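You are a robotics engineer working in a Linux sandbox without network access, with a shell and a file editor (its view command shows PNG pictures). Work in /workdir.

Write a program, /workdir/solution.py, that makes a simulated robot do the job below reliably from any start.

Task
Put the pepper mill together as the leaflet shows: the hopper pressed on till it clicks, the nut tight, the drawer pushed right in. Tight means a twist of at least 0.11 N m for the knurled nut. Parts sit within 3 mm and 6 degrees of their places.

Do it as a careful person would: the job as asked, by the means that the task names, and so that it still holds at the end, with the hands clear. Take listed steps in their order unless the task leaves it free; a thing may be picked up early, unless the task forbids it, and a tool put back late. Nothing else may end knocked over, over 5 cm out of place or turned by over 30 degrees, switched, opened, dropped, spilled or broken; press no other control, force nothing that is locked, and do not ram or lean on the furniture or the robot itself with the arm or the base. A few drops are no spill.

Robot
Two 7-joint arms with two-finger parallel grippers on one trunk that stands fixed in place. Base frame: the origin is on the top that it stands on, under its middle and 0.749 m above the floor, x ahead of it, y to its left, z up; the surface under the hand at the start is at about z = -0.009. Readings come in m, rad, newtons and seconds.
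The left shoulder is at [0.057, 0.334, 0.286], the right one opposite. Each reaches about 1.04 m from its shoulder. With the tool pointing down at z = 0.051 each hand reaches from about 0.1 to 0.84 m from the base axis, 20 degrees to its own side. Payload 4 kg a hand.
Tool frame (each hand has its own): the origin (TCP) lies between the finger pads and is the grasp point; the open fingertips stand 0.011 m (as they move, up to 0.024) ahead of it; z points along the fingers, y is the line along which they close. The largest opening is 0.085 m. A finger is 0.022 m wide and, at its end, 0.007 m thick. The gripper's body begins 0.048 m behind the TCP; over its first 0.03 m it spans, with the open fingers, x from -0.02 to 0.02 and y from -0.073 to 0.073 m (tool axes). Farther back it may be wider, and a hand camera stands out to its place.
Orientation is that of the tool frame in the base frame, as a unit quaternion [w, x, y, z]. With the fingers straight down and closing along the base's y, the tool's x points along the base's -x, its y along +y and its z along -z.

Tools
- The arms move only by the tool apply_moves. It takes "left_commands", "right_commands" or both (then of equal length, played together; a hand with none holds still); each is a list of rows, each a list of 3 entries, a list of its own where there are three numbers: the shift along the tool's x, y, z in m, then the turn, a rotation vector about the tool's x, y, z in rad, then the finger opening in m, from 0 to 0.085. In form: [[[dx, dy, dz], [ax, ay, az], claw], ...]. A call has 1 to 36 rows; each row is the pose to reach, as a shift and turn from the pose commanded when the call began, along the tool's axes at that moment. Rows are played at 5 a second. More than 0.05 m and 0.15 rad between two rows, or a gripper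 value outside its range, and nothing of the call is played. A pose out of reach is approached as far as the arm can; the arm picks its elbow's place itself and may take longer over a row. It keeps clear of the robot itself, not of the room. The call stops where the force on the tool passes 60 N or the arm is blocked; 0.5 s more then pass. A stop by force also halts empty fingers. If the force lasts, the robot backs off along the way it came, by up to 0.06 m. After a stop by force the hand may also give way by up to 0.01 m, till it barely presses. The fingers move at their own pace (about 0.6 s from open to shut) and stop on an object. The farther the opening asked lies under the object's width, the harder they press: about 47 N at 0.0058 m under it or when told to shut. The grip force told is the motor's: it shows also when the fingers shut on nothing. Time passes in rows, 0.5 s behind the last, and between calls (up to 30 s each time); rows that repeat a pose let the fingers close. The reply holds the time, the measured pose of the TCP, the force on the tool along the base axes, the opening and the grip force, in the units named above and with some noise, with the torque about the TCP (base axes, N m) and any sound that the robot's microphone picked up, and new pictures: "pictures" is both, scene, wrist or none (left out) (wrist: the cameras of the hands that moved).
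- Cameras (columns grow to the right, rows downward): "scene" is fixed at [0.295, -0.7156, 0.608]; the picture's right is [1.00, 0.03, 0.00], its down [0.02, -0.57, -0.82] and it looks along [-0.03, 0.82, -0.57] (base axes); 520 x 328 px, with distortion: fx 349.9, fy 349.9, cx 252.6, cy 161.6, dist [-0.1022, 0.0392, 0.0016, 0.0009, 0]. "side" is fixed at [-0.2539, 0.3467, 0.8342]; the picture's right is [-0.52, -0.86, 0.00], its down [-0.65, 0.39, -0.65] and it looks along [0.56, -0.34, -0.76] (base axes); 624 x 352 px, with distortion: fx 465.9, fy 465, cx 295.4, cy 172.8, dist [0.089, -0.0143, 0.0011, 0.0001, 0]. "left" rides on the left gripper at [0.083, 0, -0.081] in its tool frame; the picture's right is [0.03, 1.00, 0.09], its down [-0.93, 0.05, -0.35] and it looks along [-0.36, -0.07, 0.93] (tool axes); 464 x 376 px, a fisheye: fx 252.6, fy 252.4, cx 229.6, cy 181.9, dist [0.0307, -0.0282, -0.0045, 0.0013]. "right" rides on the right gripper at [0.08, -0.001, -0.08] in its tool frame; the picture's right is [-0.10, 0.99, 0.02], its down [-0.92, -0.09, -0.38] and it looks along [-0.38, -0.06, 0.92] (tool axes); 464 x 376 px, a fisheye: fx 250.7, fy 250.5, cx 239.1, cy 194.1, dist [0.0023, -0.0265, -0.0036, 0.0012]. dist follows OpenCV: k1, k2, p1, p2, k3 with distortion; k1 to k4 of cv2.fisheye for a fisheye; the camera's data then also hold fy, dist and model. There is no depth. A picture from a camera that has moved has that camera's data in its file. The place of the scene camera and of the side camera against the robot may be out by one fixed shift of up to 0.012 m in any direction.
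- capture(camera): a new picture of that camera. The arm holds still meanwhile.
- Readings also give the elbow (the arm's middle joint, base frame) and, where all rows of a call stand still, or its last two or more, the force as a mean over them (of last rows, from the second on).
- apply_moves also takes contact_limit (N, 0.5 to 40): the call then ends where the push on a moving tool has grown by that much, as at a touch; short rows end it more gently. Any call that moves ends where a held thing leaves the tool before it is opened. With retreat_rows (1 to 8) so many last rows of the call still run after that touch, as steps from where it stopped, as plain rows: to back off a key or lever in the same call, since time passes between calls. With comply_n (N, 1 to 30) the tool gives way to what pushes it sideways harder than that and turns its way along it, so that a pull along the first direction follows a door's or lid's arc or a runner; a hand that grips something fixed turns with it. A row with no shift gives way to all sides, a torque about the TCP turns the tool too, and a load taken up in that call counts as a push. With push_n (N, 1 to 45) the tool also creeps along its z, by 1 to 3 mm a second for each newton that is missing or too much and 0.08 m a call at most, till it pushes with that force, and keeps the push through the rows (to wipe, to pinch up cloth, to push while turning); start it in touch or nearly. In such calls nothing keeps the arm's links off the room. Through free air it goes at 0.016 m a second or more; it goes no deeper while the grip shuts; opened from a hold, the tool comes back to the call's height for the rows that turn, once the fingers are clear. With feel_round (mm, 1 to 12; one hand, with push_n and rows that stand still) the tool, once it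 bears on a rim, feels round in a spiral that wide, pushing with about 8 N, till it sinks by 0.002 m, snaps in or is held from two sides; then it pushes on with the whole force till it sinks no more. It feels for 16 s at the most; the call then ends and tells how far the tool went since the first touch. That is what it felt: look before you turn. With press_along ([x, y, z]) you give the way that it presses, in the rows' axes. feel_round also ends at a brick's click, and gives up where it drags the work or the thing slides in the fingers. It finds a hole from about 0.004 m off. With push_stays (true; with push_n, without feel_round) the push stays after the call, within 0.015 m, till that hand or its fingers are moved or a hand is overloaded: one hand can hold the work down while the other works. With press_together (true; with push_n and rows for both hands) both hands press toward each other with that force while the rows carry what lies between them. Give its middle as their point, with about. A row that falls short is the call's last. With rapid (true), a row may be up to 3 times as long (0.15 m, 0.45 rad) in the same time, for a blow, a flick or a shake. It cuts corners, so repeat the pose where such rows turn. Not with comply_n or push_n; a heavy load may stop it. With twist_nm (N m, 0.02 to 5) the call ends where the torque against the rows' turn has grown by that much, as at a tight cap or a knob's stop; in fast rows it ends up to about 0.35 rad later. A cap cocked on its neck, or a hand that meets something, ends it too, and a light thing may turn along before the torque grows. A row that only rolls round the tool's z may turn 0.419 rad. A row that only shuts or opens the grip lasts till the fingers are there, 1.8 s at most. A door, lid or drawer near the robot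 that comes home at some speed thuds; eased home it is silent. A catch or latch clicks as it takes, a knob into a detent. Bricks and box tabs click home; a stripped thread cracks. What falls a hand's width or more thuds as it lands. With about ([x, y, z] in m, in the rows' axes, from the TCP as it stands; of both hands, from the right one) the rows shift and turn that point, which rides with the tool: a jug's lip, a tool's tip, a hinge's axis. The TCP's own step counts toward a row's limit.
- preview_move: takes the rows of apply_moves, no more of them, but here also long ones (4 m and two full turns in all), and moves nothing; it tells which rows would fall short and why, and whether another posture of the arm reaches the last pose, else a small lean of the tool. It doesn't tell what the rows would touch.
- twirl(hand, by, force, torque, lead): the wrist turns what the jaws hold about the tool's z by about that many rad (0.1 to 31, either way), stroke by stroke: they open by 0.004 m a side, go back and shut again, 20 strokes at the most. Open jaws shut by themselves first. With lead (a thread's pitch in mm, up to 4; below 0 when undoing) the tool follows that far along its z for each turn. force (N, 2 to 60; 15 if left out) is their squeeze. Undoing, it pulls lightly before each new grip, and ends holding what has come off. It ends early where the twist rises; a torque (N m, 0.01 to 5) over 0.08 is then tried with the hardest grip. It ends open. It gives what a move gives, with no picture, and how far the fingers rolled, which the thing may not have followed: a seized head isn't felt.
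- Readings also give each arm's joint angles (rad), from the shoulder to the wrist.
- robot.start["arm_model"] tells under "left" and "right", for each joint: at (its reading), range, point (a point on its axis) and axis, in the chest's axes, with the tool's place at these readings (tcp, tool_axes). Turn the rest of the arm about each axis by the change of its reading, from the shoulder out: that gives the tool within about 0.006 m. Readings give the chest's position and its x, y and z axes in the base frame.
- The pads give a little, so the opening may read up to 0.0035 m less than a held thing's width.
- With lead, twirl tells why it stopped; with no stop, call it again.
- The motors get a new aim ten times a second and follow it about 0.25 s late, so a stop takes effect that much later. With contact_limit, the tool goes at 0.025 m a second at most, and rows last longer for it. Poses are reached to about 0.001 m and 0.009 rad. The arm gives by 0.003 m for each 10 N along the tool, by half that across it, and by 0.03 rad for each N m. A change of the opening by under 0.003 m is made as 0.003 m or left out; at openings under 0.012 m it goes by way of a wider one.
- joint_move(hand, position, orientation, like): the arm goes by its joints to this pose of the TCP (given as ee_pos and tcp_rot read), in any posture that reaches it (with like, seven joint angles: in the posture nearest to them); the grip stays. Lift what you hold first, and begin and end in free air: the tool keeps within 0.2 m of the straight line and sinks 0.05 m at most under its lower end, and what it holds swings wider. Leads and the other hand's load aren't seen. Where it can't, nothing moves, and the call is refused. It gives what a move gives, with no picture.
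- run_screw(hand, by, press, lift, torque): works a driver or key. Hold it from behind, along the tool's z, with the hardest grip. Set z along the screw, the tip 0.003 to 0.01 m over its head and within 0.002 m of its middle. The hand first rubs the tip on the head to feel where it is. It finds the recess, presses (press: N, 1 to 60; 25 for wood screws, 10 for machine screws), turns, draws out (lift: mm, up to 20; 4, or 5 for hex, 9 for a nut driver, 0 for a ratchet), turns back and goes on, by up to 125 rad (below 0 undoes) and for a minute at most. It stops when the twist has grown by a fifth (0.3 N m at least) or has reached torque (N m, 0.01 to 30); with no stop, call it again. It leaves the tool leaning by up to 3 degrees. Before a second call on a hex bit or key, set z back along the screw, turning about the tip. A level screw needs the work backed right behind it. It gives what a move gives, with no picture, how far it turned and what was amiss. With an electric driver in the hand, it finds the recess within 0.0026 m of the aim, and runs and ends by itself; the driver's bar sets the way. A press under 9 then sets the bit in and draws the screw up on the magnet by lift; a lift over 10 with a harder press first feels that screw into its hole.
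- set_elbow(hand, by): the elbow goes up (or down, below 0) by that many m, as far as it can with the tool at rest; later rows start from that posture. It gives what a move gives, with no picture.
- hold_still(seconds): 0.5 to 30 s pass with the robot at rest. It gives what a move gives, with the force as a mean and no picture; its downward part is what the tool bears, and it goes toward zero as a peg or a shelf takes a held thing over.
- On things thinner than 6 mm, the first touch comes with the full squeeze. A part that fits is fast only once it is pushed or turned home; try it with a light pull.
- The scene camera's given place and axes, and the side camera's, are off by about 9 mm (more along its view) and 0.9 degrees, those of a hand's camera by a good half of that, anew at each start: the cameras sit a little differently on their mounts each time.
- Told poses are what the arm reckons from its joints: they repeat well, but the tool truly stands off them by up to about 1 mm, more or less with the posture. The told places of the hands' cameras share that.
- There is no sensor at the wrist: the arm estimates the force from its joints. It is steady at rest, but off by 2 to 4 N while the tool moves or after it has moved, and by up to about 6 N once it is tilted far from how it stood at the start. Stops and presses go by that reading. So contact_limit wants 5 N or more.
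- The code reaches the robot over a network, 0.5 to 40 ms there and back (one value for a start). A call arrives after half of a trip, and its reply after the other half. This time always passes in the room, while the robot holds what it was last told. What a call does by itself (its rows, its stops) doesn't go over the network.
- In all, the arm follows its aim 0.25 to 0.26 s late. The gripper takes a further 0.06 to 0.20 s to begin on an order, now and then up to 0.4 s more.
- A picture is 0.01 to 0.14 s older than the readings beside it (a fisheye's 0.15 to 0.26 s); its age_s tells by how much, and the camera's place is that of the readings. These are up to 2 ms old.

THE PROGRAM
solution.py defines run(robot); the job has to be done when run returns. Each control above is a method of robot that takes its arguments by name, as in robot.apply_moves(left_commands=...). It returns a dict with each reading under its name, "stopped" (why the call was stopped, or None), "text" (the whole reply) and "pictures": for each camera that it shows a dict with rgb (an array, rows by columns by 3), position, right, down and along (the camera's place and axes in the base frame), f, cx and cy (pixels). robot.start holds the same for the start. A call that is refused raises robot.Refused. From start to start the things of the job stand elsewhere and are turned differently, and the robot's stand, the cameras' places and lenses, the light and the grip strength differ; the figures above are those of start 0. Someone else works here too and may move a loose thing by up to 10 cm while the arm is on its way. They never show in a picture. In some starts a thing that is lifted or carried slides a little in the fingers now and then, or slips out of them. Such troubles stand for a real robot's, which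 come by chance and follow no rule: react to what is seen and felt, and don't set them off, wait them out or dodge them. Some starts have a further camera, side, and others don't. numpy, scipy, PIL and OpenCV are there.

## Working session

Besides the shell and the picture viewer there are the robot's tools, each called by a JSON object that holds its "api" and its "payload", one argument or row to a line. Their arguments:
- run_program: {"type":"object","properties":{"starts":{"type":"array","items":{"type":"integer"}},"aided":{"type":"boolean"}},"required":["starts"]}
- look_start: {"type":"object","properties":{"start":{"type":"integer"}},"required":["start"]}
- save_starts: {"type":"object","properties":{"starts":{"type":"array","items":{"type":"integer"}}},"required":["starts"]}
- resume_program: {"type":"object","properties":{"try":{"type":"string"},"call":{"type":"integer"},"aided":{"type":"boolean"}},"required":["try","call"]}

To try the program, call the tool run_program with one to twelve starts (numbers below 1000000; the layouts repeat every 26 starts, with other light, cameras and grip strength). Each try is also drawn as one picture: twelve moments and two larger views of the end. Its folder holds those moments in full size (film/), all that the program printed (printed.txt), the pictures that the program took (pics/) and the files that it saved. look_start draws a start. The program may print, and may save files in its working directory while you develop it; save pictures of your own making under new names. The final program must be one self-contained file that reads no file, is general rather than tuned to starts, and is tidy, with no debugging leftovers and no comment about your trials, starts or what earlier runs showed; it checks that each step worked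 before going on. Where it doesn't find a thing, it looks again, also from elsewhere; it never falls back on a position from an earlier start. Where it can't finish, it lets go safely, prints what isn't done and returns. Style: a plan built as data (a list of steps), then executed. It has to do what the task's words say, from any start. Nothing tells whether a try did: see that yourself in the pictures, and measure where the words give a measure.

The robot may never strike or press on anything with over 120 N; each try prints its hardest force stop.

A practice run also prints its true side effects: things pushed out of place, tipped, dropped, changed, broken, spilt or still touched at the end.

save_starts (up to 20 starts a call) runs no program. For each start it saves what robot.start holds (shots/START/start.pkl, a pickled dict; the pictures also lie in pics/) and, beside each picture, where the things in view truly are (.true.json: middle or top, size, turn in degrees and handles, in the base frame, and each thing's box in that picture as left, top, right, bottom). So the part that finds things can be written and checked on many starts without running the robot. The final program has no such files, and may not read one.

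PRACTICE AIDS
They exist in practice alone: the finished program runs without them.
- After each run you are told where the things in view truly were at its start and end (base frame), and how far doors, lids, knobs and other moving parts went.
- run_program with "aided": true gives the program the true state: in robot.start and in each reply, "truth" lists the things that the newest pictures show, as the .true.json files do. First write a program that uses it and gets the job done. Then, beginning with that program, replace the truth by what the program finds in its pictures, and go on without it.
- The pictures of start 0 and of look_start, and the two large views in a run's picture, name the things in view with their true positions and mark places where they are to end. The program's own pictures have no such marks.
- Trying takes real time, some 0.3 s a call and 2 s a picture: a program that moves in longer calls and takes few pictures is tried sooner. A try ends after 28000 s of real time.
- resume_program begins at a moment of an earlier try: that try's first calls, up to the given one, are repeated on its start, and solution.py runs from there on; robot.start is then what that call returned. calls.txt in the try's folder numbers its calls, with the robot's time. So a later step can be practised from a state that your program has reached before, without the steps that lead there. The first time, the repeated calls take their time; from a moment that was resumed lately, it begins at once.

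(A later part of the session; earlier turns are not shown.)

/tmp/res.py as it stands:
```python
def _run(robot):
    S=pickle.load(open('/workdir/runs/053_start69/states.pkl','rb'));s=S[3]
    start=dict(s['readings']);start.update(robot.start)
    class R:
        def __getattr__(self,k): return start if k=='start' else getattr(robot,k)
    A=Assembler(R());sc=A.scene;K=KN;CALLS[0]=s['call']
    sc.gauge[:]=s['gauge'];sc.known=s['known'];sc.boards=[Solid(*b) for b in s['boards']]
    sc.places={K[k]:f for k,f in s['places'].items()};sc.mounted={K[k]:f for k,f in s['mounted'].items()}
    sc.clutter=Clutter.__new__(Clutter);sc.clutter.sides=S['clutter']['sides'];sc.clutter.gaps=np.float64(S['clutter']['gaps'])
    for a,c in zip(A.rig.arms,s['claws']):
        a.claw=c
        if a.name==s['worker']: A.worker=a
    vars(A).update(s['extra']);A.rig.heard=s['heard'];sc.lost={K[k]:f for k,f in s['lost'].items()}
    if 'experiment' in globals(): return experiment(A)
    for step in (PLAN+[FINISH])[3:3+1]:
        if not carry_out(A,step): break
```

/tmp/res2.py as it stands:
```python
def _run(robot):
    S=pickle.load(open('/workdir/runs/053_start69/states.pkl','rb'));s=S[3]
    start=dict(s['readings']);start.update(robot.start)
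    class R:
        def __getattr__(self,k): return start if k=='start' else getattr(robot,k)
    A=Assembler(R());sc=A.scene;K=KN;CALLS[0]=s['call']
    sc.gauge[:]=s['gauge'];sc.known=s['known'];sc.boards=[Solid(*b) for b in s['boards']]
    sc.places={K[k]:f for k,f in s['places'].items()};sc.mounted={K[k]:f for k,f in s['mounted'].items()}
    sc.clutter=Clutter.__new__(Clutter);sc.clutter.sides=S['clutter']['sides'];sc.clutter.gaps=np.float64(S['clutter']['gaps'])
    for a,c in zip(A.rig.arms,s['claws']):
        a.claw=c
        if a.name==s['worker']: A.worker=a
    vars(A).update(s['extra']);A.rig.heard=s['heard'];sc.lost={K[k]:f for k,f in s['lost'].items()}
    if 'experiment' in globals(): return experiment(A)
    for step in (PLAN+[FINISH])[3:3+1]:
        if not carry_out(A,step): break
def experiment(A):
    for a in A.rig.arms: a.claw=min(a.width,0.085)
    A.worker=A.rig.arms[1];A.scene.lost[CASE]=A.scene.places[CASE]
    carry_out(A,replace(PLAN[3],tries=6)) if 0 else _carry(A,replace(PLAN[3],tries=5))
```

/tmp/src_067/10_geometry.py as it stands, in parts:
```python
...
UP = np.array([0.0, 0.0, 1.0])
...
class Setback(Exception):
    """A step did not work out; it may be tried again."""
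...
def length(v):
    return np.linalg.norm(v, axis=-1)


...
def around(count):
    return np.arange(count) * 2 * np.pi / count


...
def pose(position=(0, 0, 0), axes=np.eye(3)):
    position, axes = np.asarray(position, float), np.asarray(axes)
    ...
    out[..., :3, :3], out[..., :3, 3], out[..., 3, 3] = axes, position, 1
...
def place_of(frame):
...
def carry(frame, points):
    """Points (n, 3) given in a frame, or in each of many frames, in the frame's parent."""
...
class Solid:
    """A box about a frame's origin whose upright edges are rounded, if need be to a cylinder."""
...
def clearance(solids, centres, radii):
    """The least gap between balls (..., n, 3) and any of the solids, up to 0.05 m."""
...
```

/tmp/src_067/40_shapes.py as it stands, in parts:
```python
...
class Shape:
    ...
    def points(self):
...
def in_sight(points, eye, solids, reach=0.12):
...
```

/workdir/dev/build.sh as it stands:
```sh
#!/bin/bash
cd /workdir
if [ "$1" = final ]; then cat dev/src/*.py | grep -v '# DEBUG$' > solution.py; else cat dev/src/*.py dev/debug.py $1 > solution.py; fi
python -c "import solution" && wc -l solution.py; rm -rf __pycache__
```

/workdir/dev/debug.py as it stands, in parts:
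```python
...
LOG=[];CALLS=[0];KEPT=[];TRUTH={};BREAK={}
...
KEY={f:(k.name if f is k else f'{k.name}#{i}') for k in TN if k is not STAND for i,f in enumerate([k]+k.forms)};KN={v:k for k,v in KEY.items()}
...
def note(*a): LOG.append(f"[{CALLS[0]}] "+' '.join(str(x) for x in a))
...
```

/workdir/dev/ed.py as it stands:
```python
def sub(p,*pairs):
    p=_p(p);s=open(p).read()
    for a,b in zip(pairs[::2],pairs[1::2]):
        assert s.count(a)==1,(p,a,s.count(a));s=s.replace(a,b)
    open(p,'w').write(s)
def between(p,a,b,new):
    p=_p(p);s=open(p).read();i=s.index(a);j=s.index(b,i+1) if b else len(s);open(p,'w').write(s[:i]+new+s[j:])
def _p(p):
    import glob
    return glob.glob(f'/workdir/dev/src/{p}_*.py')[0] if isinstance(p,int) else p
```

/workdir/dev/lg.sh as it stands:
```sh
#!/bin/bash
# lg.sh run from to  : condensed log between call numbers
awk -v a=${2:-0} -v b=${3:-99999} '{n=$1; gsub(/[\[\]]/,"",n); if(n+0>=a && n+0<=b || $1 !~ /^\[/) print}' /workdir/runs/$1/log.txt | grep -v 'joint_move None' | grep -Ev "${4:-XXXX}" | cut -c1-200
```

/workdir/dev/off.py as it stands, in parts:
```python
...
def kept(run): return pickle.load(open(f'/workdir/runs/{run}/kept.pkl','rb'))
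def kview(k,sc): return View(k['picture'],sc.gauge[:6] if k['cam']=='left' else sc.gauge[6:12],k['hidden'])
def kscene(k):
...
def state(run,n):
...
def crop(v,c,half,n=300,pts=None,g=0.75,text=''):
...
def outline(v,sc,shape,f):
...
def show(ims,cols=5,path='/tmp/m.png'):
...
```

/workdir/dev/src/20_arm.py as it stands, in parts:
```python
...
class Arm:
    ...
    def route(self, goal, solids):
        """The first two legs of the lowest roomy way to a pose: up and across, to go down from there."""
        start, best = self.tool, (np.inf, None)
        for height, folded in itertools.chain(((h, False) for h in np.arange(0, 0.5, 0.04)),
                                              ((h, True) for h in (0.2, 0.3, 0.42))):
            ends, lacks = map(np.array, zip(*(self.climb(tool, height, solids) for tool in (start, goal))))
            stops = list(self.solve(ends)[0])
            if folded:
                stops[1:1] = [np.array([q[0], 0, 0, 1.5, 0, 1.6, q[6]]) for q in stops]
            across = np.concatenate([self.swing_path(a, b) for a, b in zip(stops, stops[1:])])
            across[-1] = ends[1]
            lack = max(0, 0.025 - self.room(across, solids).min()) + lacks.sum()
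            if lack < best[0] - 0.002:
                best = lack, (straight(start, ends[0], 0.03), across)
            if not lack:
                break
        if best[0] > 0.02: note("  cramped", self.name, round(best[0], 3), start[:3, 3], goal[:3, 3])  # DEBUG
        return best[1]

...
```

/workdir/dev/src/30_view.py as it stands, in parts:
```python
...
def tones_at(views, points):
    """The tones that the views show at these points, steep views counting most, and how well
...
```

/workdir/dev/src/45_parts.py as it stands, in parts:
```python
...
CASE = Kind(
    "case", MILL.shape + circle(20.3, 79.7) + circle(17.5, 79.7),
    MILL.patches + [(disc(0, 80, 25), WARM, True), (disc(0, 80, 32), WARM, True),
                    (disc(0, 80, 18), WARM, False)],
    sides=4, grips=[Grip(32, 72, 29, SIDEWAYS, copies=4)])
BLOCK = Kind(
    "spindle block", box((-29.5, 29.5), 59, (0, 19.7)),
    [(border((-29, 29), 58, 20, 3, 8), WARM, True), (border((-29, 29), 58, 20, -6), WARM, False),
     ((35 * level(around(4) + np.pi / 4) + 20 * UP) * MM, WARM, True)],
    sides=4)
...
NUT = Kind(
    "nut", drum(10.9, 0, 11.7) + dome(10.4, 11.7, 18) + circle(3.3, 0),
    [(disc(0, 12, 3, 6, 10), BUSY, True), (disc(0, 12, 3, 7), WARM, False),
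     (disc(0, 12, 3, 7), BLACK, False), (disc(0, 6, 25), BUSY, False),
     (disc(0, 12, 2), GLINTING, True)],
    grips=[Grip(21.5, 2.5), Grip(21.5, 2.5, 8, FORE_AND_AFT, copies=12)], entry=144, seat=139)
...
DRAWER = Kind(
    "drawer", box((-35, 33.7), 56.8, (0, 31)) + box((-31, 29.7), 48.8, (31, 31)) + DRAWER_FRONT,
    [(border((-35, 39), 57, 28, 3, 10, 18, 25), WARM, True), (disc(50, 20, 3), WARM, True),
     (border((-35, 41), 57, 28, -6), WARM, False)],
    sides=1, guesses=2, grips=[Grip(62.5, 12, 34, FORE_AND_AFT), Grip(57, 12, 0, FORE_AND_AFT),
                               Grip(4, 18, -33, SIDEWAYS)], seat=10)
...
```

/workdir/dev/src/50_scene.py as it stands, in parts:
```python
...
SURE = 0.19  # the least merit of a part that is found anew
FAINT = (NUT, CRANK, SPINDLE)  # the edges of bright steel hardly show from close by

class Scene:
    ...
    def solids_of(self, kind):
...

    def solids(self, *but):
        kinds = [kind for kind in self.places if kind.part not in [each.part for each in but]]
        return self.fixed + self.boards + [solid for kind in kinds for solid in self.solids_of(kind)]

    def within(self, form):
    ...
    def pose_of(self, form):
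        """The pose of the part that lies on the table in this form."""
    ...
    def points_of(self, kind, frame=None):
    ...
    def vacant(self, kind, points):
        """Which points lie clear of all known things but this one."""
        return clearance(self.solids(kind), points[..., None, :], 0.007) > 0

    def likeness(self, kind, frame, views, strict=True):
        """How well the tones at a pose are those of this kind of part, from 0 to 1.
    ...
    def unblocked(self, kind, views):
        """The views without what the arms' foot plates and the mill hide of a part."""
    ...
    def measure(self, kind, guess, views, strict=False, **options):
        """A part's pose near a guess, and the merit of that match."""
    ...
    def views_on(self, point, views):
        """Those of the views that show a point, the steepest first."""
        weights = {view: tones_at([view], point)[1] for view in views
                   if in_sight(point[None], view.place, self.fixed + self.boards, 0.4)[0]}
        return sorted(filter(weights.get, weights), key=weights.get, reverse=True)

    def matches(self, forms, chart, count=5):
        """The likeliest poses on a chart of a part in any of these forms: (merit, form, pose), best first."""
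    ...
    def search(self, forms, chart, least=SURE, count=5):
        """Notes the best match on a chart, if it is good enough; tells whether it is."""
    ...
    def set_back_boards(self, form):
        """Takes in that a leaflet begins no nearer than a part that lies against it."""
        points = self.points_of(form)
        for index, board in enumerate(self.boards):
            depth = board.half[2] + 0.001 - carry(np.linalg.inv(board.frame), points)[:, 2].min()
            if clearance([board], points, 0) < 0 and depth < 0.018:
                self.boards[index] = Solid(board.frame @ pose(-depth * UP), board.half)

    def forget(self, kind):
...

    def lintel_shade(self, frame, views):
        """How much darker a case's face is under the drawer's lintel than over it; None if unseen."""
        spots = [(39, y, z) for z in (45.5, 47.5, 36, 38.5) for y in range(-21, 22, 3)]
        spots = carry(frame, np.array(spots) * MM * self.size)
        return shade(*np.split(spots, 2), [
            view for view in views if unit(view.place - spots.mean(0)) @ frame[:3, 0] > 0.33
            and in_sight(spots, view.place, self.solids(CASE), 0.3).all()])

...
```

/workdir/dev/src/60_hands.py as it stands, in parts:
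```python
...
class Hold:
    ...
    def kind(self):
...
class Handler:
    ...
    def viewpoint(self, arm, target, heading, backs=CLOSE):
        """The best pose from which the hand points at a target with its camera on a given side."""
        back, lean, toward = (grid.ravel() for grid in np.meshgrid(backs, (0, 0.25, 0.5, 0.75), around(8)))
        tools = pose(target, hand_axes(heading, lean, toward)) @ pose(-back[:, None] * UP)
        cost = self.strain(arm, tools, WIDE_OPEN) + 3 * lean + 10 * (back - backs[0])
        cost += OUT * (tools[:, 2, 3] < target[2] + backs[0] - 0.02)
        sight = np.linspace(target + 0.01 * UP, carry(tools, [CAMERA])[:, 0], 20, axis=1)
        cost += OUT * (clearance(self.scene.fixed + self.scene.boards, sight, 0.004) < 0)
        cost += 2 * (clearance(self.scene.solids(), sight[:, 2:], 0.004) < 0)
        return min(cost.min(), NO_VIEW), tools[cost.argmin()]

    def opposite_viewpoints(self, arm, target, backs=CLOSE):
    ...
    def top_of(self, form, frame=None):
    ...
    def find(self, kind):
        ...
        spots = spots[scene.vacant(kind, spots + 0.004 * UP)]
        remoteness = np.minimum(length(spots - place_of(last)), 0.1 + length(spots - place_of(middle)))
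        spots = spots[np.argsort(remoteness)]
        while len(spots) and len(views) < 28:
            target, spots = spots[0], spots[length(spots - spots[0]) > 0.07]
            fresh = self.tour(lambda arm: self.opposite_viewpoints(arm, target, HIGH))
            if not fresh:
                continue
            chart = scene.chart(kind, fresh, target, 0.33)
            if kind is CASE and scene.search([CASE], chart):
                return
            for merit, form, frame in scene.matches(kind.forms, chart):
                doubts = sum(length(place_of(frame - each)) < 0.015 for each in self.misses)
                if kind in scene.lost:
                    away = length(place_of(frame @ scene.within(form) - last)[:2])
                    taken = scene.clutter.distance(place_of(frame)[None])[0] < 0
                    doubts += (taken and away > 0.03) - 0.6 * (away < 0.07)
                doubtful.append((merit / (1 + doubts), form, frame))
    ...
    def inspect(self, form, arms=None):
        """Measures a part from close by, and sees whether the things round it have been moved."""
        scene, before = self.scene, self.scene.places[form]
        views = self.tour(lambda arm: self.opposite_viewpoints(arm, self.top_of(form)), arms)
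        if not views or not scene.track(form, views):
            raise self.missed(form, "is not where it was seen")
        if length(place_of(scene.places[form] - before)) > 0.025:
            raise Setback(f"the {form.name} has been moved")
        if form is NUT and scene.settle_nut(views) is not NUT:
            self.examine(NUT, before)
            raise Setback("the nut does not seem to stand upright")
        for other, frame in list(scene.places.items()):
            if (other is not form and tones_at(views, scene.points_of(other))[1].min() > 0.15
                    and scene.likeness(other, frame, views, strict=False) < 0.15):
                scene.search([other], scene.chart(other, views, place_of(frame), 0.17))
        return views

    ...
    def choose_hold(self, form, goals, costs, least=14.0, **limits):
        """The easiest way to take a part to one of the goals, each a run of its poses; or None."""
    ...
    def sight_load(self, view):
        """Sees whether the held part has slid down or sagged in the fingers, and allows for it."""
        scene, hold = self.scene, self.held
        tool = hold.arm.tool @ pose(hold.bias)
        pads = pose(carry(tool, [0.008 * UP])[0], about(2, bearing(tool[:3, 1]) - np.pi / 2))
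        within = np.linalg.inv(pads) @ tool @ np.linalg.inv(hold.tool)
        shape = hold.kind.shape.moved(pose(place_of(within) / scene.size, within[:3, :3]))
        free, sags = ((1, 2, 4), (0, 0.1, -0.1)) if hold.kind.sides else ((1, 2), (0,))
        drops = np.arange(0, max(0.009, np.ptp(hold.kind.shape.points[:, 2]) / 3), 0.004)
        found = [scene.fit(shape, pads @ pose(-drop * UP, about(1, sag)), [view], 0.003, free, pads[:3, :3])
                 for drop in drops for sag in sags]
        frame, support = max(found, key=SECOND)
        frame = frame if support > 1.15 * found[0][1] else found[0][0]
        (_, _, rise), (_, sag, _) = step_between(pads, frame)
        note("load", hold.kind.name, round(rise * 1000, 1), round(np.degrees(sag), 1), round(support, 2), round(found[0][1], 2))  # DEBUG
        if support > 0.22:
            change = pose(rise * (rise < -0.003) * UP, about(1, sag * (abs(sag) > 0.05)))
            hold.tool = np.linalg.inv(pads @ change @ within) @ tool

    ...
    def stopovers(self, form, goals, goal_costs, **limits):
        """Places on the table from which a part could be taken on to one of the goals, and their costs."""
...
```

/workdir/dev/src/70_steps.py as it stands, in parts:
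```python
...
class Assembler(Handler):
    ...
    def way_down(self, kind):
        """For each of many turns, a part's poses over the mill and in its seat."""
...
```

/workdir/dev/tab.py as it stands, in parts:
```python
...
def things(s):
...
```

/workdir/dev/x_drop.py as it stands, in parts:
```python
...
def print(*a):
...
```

```bash
cd /workdir && cat > /tmp/a.py <<'E'
exec(open('/workdir/dev/off.py').read())
run='070_start112'
A,sc0=state(run,3)
K=kept(run)
ims=[]
for i in range(len(K)-1):
    k=K[i]
    if not 131<k['call']<330 or K[i+1]['cam']!=k['cam']: continue
    A,sc=kscene(k);sc.boards=sc0.boards
    vs=[kview(k,sc),kview(K[i+1],sc)]
    out=[]
    for f,fr in sc.places.items():
        cl=sc.views_on(place_of(fr)+0.01*UP,sc.unblocked(f,vs))
        if cl and tones_at(cl,sc.points_of(f))[1].min()>0.15: out.append(f"{KEY[f][:7]} {sc.likeness(f,fr,cl,False):.2f}/{sc.likeness(f,fr,cl):.2f}/{sc.measure(f,fr,cl,strict=True)[1]:.2f}")
    print(i,k['call'],round(k['tool'][2,3],2),round(K[i+1]['tool'][2,3],2),out)
    if k['tool'][2,3]>0.3 and len(ims)<5: ims.append(crop(vs[0],place_of(sc.places[DRAWER]),0.2,400,pts=[(outline(vs[0],sc,f.shape,fr),(0,0,255)) for f,fr in sc.places.items()],text=str(i)))
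show(ims)
E
python3 /tmp/a.py
```

```text
23 136 0.37 0.37 ['lid 0.98/0.98/0.78', 'drawer 0.00/0.00/0.00', 'spindle 0.00/0.00/0.00', 'hopper 0.97/0.75/0.41', 'crank 1.00/0.78/0.54', 'burr ri 1.00/1.00/0.52', 'nut 0.99/0.77/0.38']
25 150 0.17 0.14 []
26 154 0.14 0.14 ['lid 1.00/1.00/0.74']
27 158 0.14 0.13 ['lid 0.98/0.98/0.45', 'spindle 0.00/0.00/0.00']
29 174 0.13 0.13 ['lid 0.99/0.97/0.60', 'spindle 0.00/0.00/0.00', 'case 0.90/0.69/0.23']
30 182 0.13 0.14 ['spindle 0.00/0.00/0.00', 'case 0.89/0.67/0.24']
31 188 0.14 0.09 ['spindle 0.00/0.00/0.00']
32 195 0.09 0.11 ['burr ri 1.00/0.90/0.44']
33 207 0.11 0.14 ['spindle 0.00/0.00/0.00', 'burr ri 1.00/0.88/0.44']
34 214 0.14 0.13 ['spindle 0.00/0.00/0.00']
35 218 0.13 0.14 ['drawer 0.00/0.00/0.00', 'burr ri 1.00/0.96/0.43', 'nut 0.82/0.78/0.31']
36 225 0.14 0.13 ['lid 0.98/0.98/0.69', 'drawer 0.00/0.00/0.00', 'burr ri 1.00/0.99/0.30', 'nut 0.81/0.78/0.24']
37 230 0.13 0.13 ['lid 0.98/0.98/0.67', 'drawer 0.00/0.00/0.00', 'spindle 0.00/0.00/0.00']
38 233 0.13 0.13 ['lid 0.99/0.99/0.74', 'spindle 0.00/0.00/0.00']
40 249 0.37 0.37 ['lid 0.96/0.96/0.78', 'drawer 0.00/0.00/0.00', 'spindle 0.00/0.00/0.00', 'hopper 1.00/0.70/0.36', 'crank 0.50/0.38/0.25', 'burr ri 1.00/0.98/0.55', 'nut 0.99/0.63/0.32', 'case 1.00/0.79/0.49']
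42 263 0.37 0.37 ['lid 0.97/0.96/0.72', 'drawer 0.00/0.00/0.00', 'spindle 0.00/0.00/0.00', 'hopper 0.98/0.91/0.43', 'crank 1.00/0.65/0.40', 'burr ri 1.00/1.00/0.50', 'nut 0.94/0.74/0.29', 'case 1.00/0.92/0.57']
44 278 0.13 0.13 ['drawer 0.00/0.00/0.00', 'burr ri 1.00/1.00/0.43']
45 282 0.13 0.13 ['drawer 0.00/0.00/0.00']
46 287 0.13 0.13 ['drawer 0.00/0.00/0.00']
48 301 0.13 0.13 ['drawer 0.00/0.00/0.00', 'crank 0.81/0.57/0.35', 'burr ri 1.00/0.96/0.44', 'spindle 1.00/0.71/0.14']
49 307 0.13 0.13 ['drawer 0.00/0.00/0.00', 'burr ri 1.00/0.91/0.43', 'nut 0.93/0.73/0.34', 'spindle 1.00/0.68/0.11']
51 328 0.37 0.37 ['lid 0.98/0.97/0.73', 'drawer 0.00/0.00/0.00', 'hopper 0.99/0.74/0.42', 'crank 1.00/0.77/0.50', 'burr ri 1.00/1.00/0.55', 'nut 0.94/0.74/0.42', 'case 1.00/0.46/0.24', 'spindle 1.00/0.61/0.19']
```

View /tmp/m.png

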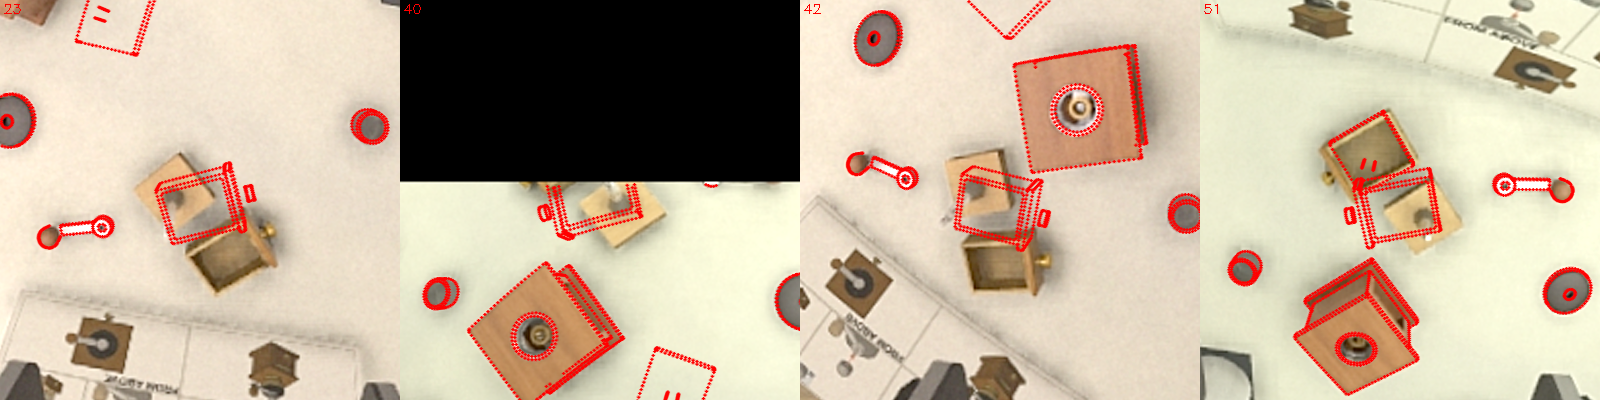

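```bash
cd /workdir && python3 - <<'E'
exec(open('dev/ed.py').read())
sub(50,'''    def solids(self, *but):
        kinds = [kind for kind in self.places if kind.part not in [each.part for each in but]]
        return self.fixed + self.boards + [solid for kind in kinds for solid in self.solids_of(kind)]
''','''    def things(self, *but):
        kinds = [kind for kind in self.places if kind.part not in [each.part for each in but]]
        return [solid for kind in kinds for solid in self.solids_of(kind)]

    def solids(self, *but):
        return self.fixed + self.boards + self.things(*but)

    @property
    def screens(self):
        """What is sure to hide the table: a part that has gone astray may lie in a leaflet's margin."""
        return self.fixed + [Solid(board.frame, board.half - MARGIN * bool(self.lost)) for board in self.boards]
''',
'''FAINT = (NUT''','''MARGIN = np.array([0.06, 0.0, 0.018])  # by how much a leaflet may be smaller than its solid
FAINT = (NUT''',
'''        return clearance(self.solids(kind), points[..., None, :], 0.007) > 0''',
'''        return clearance(self.screens + self.things(kind, *self.lost), points[..., None, :], 0.007) > 0''',
'''if in_sight(point[None], view.place, self.fixed + self.boards, 0.4)[0]}''','''if in_sight(point[None], view.place, self.screens, 0.4)[0]}''',
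'''            depth = board.half[2] + 0.001 - carry(np.linalg.inv(board.frame), points)[:, 2].min()
            if clearance([board], points, 0) < 0 and depth < 0.018:
                self.boards[index] = Solid(board.frame @ pose(-depth * UP), board.half)
''','''            along, _, out = carry(np.linalg.inv(board.frame), points).T
            side, front = board.half[0] + 0.006 - np.abs(along).min(), board.half[2] + 0.001 - out.min()
            if clearance([board], points, 0) > 0:
                continue
            if side / MARGIN[0] < min(front / MARGIN[2], 1.2):
                cut = np.array([side / 2, 0, 0])
                self.boards[index] = Solid(board.frame @ pose(-np.sign(along[0]) * cut), board.half - cut)
            elif front < MARGIN[2]:
                self.boards[index] = Solid(board.frame @ pose(-front * UP), board.half)
''',
'''    def lintel_shade(self''','''    def review(self, views, but):
        """Looks anew for those of the other things that some views show to have left their places."""
        moved = {}
        for form, frame in self.places.items():
            clear = self.views_on(place_of(frame) + 0.01 * UP, self.unblocked(form, views))
            if (form.part is not but and clear and tones_at(clear, self.points_of(form))[1].min() > 0.15
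                    and self.likeness(form, frame, clear, strict=False) < 0.15):
                moved[form] = frame
        if moved: note("  moved", [KEY[form] for form in moved])  # DEBUG
        self.lost.update({form.part: self.pose_of(form) for form in moved if form.part not in (CASE, BLOCK)})
        for form, frame in moved.items():
            self.search([form], self.chart(form, views, place_of(frame), 0.17))

    def lintel_shade(self''')
sub(60,'''clearance(self.scene.fixed + self.scene.boards, sight, 0.004)''','''clearance(self.scene.screens, sight, 0.004)''',
'''        for other, frame in list(scene.places.items()):
            if (other is not form and tones_at(views, scene.points_of(other))[1].min() > 0.15
                    and scene.likeness(other, frame, views, strict=False) < 0.15):
                scene.search([other], scene.chart(other, views, place_of(frame), 0.17))
''','''        scene.review(views, form.part)
''',
'''            chart = scene.chart(kind, fresh, target, 0.33)
''','''            scene.review(fresh, kind)
            chart = scene.chart(kind, fresh, target, 0.33)
''',
'''        if support > 0.22:
            change''','''        if support < 0.15:
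            hold.tries = 0
            raise Setback(f"the {hold.kind.name} is no longer between the fingertips")
        if support > 0.22:
            change''')
E
cat dev/src/30_view.py | sed -n '/^def in_sight/,/^def [a-z_]*(/p;/^def tones_at/,/^def [a-z_]*(/p'
cat > /tmp/b.py <<'E'
exec(open('/workdir/dev/off.py').read())
import os
n=0
for r in sorted(glob.glob('runs/069_*')+glob.glob('runs/070_*'))[int(sys.argv[1])::2]:
    run=os.path.basename(r)
    A,sc0=state(run,3);K=kept(run)
    for i in range(16,min(len(K)-1,90)):
        k=K[i]
        if K[i+1]['cam']!=k['cam'] or k['held'] or K[i+1]['held'] or k['tool'][:3,0]@K[i+1]['tool'][:3,0]>-0.5: continue
        A,sc=kscene(k);sc.boards=sc0.boards
        vs=[kview(k,sc),kview(K[i+1],sc)];n+=1
        for f,fr in sc.places.items():
            cl=sc.views_on(place_of(fr)+0.01*UP,sc.unblocked(f,vs))
            if cl and tones_at(cl,sc.points_of(f))[1].min()>0.15 and (l:=sc.likeness(f,fr,cl,False))<0.2:
                later=[q['places'][KEY[f]] for q in itertools.takewhile(lambda q:KEY[f] in q['places'],K[i:])]
                d=length(place_of(later[-1]-fr))
                if d<0.012: print(run,i,k['call'],KEY[f],round(l,2),len(cl),round(d,3),flush=True)
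print(n,'pairs')
E
(python3 /tmp/b.py 0 > /tmp/b0.txt 2>&1 &) ; timeout 560 python3 /tmp/b.py 1; sleep 5; cat /tmp/b0.txt
```

```text
def tones_at(views, points):
    """The tones that the views show at these points, steep views counting most, and how well
    each point is seen (about 1 for each view from straight above)."""
    total, seen = 0.0, 0.0
    for view in views:
        pixels = view.project(points)
        weight = sample(view.usable, pixels) * unit(view.place - points)[..., 2].clip(0) ** 6
        total, seen = total + weight[..., None] * sample(view.tones, pixels), seen + weight
    return total / 255 / (seen[..., None] + 1e-9), seen


def crossing(first, first_rays, second, second_rays):
069_start109 71 489 crank#3 0.0 1 0.0
069_start109 81 551 crank#5 0.18 2 0.0
070_start113 45 303 crank 0.18 2 0.006
070_start113 69 485 crank 0.17 2 0.006
070_start113 72 509 crank 0.14 2 0.006
070_start113 84 596 crank 0.19 2 0.006
070_start117 73 605 drawer 0.0 1 0.001
204 pairs
069_start100 39 268 drawer 0.0 2 0.012
069_start100 52 473 drawer 0.0 2 0.012
069_start100 60 563 drawer 0.0 2 0.012
069_start100 66 681 drawer 0.0 2 0.012
069_start100 67 686 drawer 0.0 2 0.012
069_start100 68 703 drawer 0.0 2 0.012
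069_start100 70 723 drawer 0.0 2 0.012
069_start100 74 746 drawer 0.0 2 0.012
069_start100 75 751 drawer 0.02 1 0.012
069_start104 71 442 hopper#2 0.0 1 0.0
070_start112 23 136 drawer 0.0 2 0.0
070_start112 40 249 drawer 0.0 2 0.0
070_start112 42 263 drawer 0.0 2 0.0
070_start112 48 301 drawer 0.0 2 0.0
070_start112 49 307 drawer 0.0 2 0.0
070_start112 51 328 drawer 0.0 2 0.0
070_start112 57 361 drawer 0.0 2 0.0
070_start112 58 367 drawer 0.0 2 0.0
070_start112 60 388 drawer 0.0 2 0.0
070_start112 62 403 drawer 0.0 2 0.0
070_start112 63 409 drawer 0.0 1 0.0
070_start112 72 460 drawer 0.0 2 0.0
070_start112 75 471 drawer 0.0 2 0.0
070_start112 76 476 drawer 0.0 2 0.0
070_start112 78 484 drawer 0.0 2 0.0
070_start112 79 489 drawer 0.0 2 0.0
070_start112 81 510 drawer 0.0 2 0.0
070_start112 83 524 drawer 0.0 2 0.0
070_start112 84 530 drawer 0.0 2 0.0
198 pairs
```

```bash
cd /workdir && python3 - <<'E'
exec(open('dev/ed.py').read())
sub(50,"if form.part not in (CASE, BLOCK)})","if form.part is not CASE})")
sub(20,'''            if lack < best[0] - 0.002:
                best = lack, (straight''','''            cost = lack + 0.03 * height * bool(len(self.load))
            if cost < best[0] - 0.002:
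                best = cost, (straight''')
E
dev/resume.sh runs/070_start118 11; grep -n "==\|slipped" runs/070_start118/log.txt | sed -n 10,20p; cat dev/resume.sh
```

```text
2518 solution.py
call 680
87:[405] == the crank on the spindle's square 642.9 405
119:[577] == the crank on the spindle's square 844.0 577
135:[668] == the crank seen on the spindle 953.7 668
138:[680] == the nut on the thread 970.5 680
153:[715] !! the part slipped out of the left hand
154:[715] == the nut on the thread 1037.6 715
188:[901] == the nut on the thread 1340.3 901
195:[910] == the nut on the thread 1356.0 910
199:[910] == the nut on the thread 1356.0 910
231:[1149] == the nut on the thread 1738.9 1149
259:[1382] == the nut on the thread 2119.5 1382
#!/bin/bash
# usage: resume.sh runs/NNN_startS step [laststep]
cd /workdir
cat > /tmp/res.py <<P
def _run(robot):
    S=pickle.load(open('/workdir/$1/states.pkl','rb'));s=S[$2]
    start=dict(s['readings']);start.update(robot.start)
    class R:
        def __getattr__(self,k): return start if k=='start' else getattr(robot,k)
    A=Assembler(R());sc=A.scene;K=KN;CALLS[0]=s['call']
    sc.gauge[:]=s['gauge'];sc.known=s['known'];sc.boards=[Solid(*b) for b in s['boards']]
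    sc.places={K[k]:f for k,f in s['places'].items()};sc.mounted={K[k]:f for k,f in s['mounted'].items()}
    sc.clutter=Clutter.__new__(Clutter);sc.clutter.sides=S['clutter']['sides'];sc.clutter.gaps=np.float64(S['clutter']['gaps'])
    for a,c in zip(A.rig.arms,s['claws']):
        a.claw=c
        if a.name==s['worker']: A.worker=a
    vars(A).update(s['extra']);A.rig.heard=s['heard'];sc.lost={K[k]:f for k,f in s['lost'].items()}
    if 'experiment' in globals(): return experiment(A)
    for step in (PLAN+[FINISH])[$2:${3:-99}+1]:
        if not carry_out(A,step): break
P
cat /tmp/res.py $4 > /tmp/res2.py
dev/build.sh /tmp/res2.py
python -c "import pickle;print('call',pickle.load(open('/workdir/$1/states.pkl','rb'))[$2]['call'])"
```

{"api": "resume_program", "payload": {
  "try": "070_start118",
  "call": 680
}}

```text
start 118: the program ran to its end; ended at 3228 s after 1471 calls; force stops 0; side effects: none; picture: runs/071_start118/film.png
truly, at the start (base frame, m): pepper mill case middle [0.258, 0.197, 0.038], turned -94.0 degrees; grinder spindle middle [0.068, 0.096, 0.049], turned 77.0 degrees; burr ring middle [0.321, 0.392, 0.009], turned -154.0 degrees; hopper lid middle [0.047, 0.2, 0.004], turned -35.0 degrees; crank middle [0.276, -0.014, 0.015], turned -126.0 degrees; pepper drawer middle [0.175, 0.33, 0.017], turned -61.0 degrees; brass hopper middle [0.264, 0.511, 0.015], turned 85.0 degrees; knurled nut middle [-0.014, 0.405, 0.008], turned 1.0 degrees; pepper mill leaflet middle [0.489, 0.291, 0.124], turned -80.0 degrees; pillar candle middle [0.317, -0.127, 0.034], turned -43.0 degrees; brass finial middle [0.231, -0.07, 0.01], turned -111.0 degrees; wide pane middle [0.228, -0.193, 0.062], turned 6.0 degrees; brass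 finial middle [0.22, -0.113, 0.01], turned -90.0 degrees; brass finial middle [0.168, -0.042, 0.01], turned -122.0 degrees; wide pane middle [0.232, -0.235, 0.062], turned 6.0 degrees; brass finial middle [0.173, -0.142, 0.01], turned -84.0 degrees
truly, at the end (base frame, m): pepper mill case middle [0.271, 0.203, 0.038], turned -5.0 degrees; grinder spindle middle [0.272, 0.203, 0.091], turned -4.0 degrees; burr ring middle [0.272, 0.203, 0.076], turned 103.0 degrees; hopper lid middle [0.272, 0.203, 0.113], turned -142.0 degrees; crank middle [0.3, 0.201, 0.133], turned -5.0 degrees; pepper drawer middle [0.27, 0.188, 0.026], turned -5.0 degrees; brass hopper middle [0.271, 0.203, 0.092], turned 70.0 degrees; knurled nut middle [0.272, 0.203, 0.135], turned -109.0 degrees
the nut on the thread: the part slipped out of the left hand
the nut on the thread: the part slipped out of the right hand
the nut on the thread: the nut did not go into its seat
the nut on the thread: the nut did not go into its seat
the nut on the thread: the nut does not seem to stand upright
```

```bash
cd /workdir && dev/lg.sh 071_start118 0 9999 "check|track|bias|route|lower nut" | cut -c1-170 | head -90;  grep "lower nut" runs/071_start118/log.txt | sed -E 's/.*\] [-0-9.]+ ([-0-9.]+) \[.*/\1/' | tr '\n' ' '
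```

```text
[680] == the nut on the thread 970.5 680
[680] hold nut None 14.0
[680] hold nut ('left', 0.6, 21.5, 0.0) 16.43
[685]   cramped left 0.059 [0.57 0.33 0.74] [-0.01  0.44  0.16]
[688]   stray left 0.132 [0.98 0.11 0.56 0.01 0.09 0.06 0.45] [-0.03  0.21  0.68]
[697]   stripes 0.0013
[697]   settle [('nut', -6, 0.29), ('nut#3', 0, 0.04)]
[697] hold nut ('left', 0.6, 21.5, 0.0) 15.76
[698]   cramped left 0.026 [0.02 0.43 0.06] [-0.01  0.41  0.07]
[712] grip nut 19.5 20.6 [0.26 0.25 0.2 ]
[719]   > apply_moves stopped in row 4 (left hand): the held thing left the tool; the commanded pose is now the measured one [] thud [0.36 0.43 0.15] 1039.2
[719] !! the part slipped out of the left hand
[719] == the nut on the thread 1039.2 719
[735] search nut [[0.04, 0.03], [0.03, 0.02], [0.1, 0.06]]
[761] search nut [[0.04, 0.02], [0.04, 0.02], [0.29, 0.01]]
[761]   stripes 0.0007
[761]   settle [('nut', -1, 0.04), ('nut#3', -2, 0.31)]
[761] hold nut None 14.0
[761] hold nut ('left', 0.0, 21.5, 3.1) 1.75
[774] hold nut ('left', 0.0, 21.5, 3.1) 1.75
[790] table felt 0.17881676016905101
[795] grip nut 19.8 20.6 [ 0.26 -0.23 -0.47]
[816] search nut [[0.14], [0.05], [0.41, 0.02]]
[832] search nut [[0.06, 0.04], [0.03, 0.02], [0.31, 0.01]]
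[832]   stripes 0.0014
[832]   settle [('nut', -1, 0.04), ('nut#3', -3, 0.34)]
[832] hold nut ('right', 0.8, 21.5, 1.5) 1.75
[850] hold nut ('right', 0.65, 21.5, 1.5) 1.8
[862] table felt -0.06021494601960928
[867] grip nut 20.5 20.6 [ 0.57  0.03 -0.03]
[894] search nut [[0.43], [0.26], [0.07, 0.03]]
[911] search nut [[0.12, 0.04], [0.16, 0.03], [0.03, 0.02]]
[911]   stripes 0.0162
[911]   settle [('nut#2', 152, 0.13), ('nut#2', -29, 0.2)]
[911] hold nut None 14.0
[911] hold nut ('right', 0.0, 21.5, 1.5) 0.0
[929] hold nut ('right', 0.0, 21.5, 1.5) 0.0
[941] table felt 0.24544970659626242
[946] grip nut 19.2 20.6 [-0.4   0.36 -0.61]
[972] search nut [[0.41, 0.07], [0.21, 0.03], [0.11, 0.03]]
[989] search nut [[0.08, 0.05], [0.12, 0.04], [0.03, 0.01]]
[989]   stripes 0.0254
[989]   settle [('nut#2', 151, 0.22), ('nut#2', -26, 0.14)]
[989] hold nut ('right', 0.8, 21.5, 0.0) 0.0
[1006] hold nut ('right', 0.8, 21.5, 0.0) 0.0
[1018] table felt -0.03682403443982726
[1023] grip nut 19.5 20.6 [-0.54  0.2   0.92]
[1050] search nut [[0.61], [0.22], [0.06, 0.04]]
[1067] search nut [[0.39, 0.05], [0.05, 0.04], [0.07, 0.01]]
[1067]   stripes 0.0017
[1067]   settle [('nut', -12, 0.39), ('nut#3', -2, 0.03)]
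[1067] hold nut ('right', 0.0, 21.5, 0.0) 0.0
[1083]   stripes 0.0013
[1083]   settle [('nut', -4, 0.38), ('nut#3', 0, 0.12)]
[1083] hold nut ('right', 0.0, 21.5, 0.0) 0.0
[1093] grip nut 20.5 20.6 [-0.42 -0.36  0.08]
[1106] grip nut 19.8 20.6 [ 0.49 -0.1   0.38]
[1108] hover 0.0 0.0 13 1
[1110]   > apply_moves stopped in row 8 (right hand): the held thing left the tool; the commanded pose is now the measured one [] thud [0.34 0.12 0.2 ] 1613.5
[1110] !! the part slipped out of the right hand
[1110] == the nut on the thread 1613.5 1110
[1121] search nut [[0.11, 0.02], [0.08, 0.02], [0.18, 0.05]]
[1145] search nut [[0.11, 0.02], [0.05, 0.03], [0.12, 0.0]]
[1145]   stripes 0.0035
[1145]   settle [('nut', -2, 0.13), ('nut#3', 1, 0.11)]
[1145] hold nut None 14.0
[1145] hold nut ('right', 0.3, 21.5, 0.0) 2.56
[1162]   stripes 0.0053
[1162]   settle [('nut', -7, 0.12), ('nut#3', 3, 0.03)]
[1162] hold nut ('right', 0.3, 21.5, 0.0) 2.63
[1166] search nut [[0.06]]
[1175] grip nut 22.1 20.6 [-0.31 -0.14  0.49]
[1183] hold nut ('right', 0.0, 21.5, 0.0) 0.0
[1194]   stripes 0.0022
[1194]   settle [('nut', -4, 0.18), ('nut#3', 3, 0.16)]
[1194] hold nut ('right', 0.0, 21.5, 0.0) 0.0
[1204] grip nut 20.5 20.6 [ 0.22 -0.06  0.08]
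[1217] grip nut 22.7 20.6 [ 0.22 -0.05 -0.72]
[1219] hover 0.0 0.0 14 2
[1226] load nut 3.6 -0.0 0.44 0.44
[1234] load nut 2.6 -0.0 0.35 0.35
[1346] !! the nut did not go into its seat
[1346] == the nut on the thread 1893.1 1346
[1347] hover 0.0 0.0 14 2
[1355] load nut 3.3 -0.0 0.44 0.44
[1363] load nut 3.1 -0.0 0.33 0.33
[1475] !! the nut did not go into its seat
[1475] == the nut on the thread 2023.3 1475
[1483] hold nut ('right', 0.0, 21.5, 0.0) 0.0
[1494]   stripes 0.0014
2.4 4.4 4.4 4.5 4.3 4.4 4.3 4.3 4.4 4.5 4.2 4.4 4.5 4.3 4.4 4.3 2.6 4.4 3.9 4.1 4.1 4.2 4.1 4.2 3.9 3.9 3.7 3.7 4.1 4.0 3.9 4.0 4.4 1.1 
```

```bash
cd /workdir && cat > /tmp/a.py <<'E'
exec(open('/workdir/dev/off.py').read())
A,sc=state('070_start118',11)
K=kept('070_start118')
sc.lost[NUT]=pose((0.34,0.46,0.19));sc.places.pop(NUT)
vs=[kview(K[i],sc) for i in (73,74)]
sc.review(vs,NUT)
M=sc.matches(NUT.forms,sc.chart(NUT,vs,(0.34,0.46,0),0.33))
print([(round(m,2),KEY[f],fr[:2,3]) for m,f,fr in M[:4]])
t=A.top_of(M[0][1],M[0][2])
print([round(A.viewpoint(A.rig.arms[0],t,h)[0],1) for h in around(4)])
sc.forget(NUT);sc.places[NUT]=M[0][2]
sc.set_back_boards(NUT);print(sc.boards[0].half)
print([round(c,1) for c,_ in A.opposite_viewpoints(A.rig.arms[0],t)])
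g=lambda:(A.way_down(NUT)[::2],0.0)
A.choose_hold(NUT,*g(),grips=NUT.grips[:1],leans=[0.0])
A.choose_hold(NUT,*A.stopovers(NUT,*g(),grips=NUT.grips[:1],leans=[0.0]),least=33)
print('\n'.join(LOG))
LOG.clear()
run='070_start112'
A,sc0=state(run,3);K=kept(run);A,sc=kscene(K[23]);sc.boards=sc0.boards;sc.lost[CASE]=pose()
sc.review([kview(K[i],sc) for i in (23,24)],CASE);print('\n'.join(LOG),list(map(KEY.get,sc.lost)),{KEY[k]:f[:2,3] for k,f in sc.places.items()})
E
python3 /tmp/a.py
```

```text
[(0.27, 'nut#3', array([0.37, 0.51])), (0.07, 'nut#3', array([0.19, 0.38])), (0.06, 'nut', array([0.65, 0.58])), (0.06, 'nut#3', array([0.38, 0.47]))]
[0.9, 0.9, 0.0, 0.9]
[0.23 0.18 0.05]
[0.0, 0.0]
[0] search nut [[0.06, 0.05], [0.05, 0.03], [0.27, 0.07]]
[0] hold nut ('left', 0.0, 21.5, 0.0) 2.9
[0] hold nut ('left', 0.0, 21.5, 0.0) 2.83
[0]   moved ['drawer', 'spindle#2']
[0] search drawer [[0.41, 0.16, 0.11]]
[0] search spindle in its block [[0.39, 0.1, 0.07]] ['case'] {'lid': array([ 0.25, -0.08]), 'hopper': array([0.24, 0.44]), 'crank': array([0.36, 0.02]), 'burr ring': array([0.24, 0.28]), 'nut': array([0.29, 0.37]), 'drawer': array([0.38, 0.15]), 'spindle#2': array([0.32, 0.1 ])}
```

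```bash
cd /workdir && dev/build.sh && df -h /workdir | tail -1
```

```text
2502 solution.py
/dev/vda        252G   14G   68G  17% /
```

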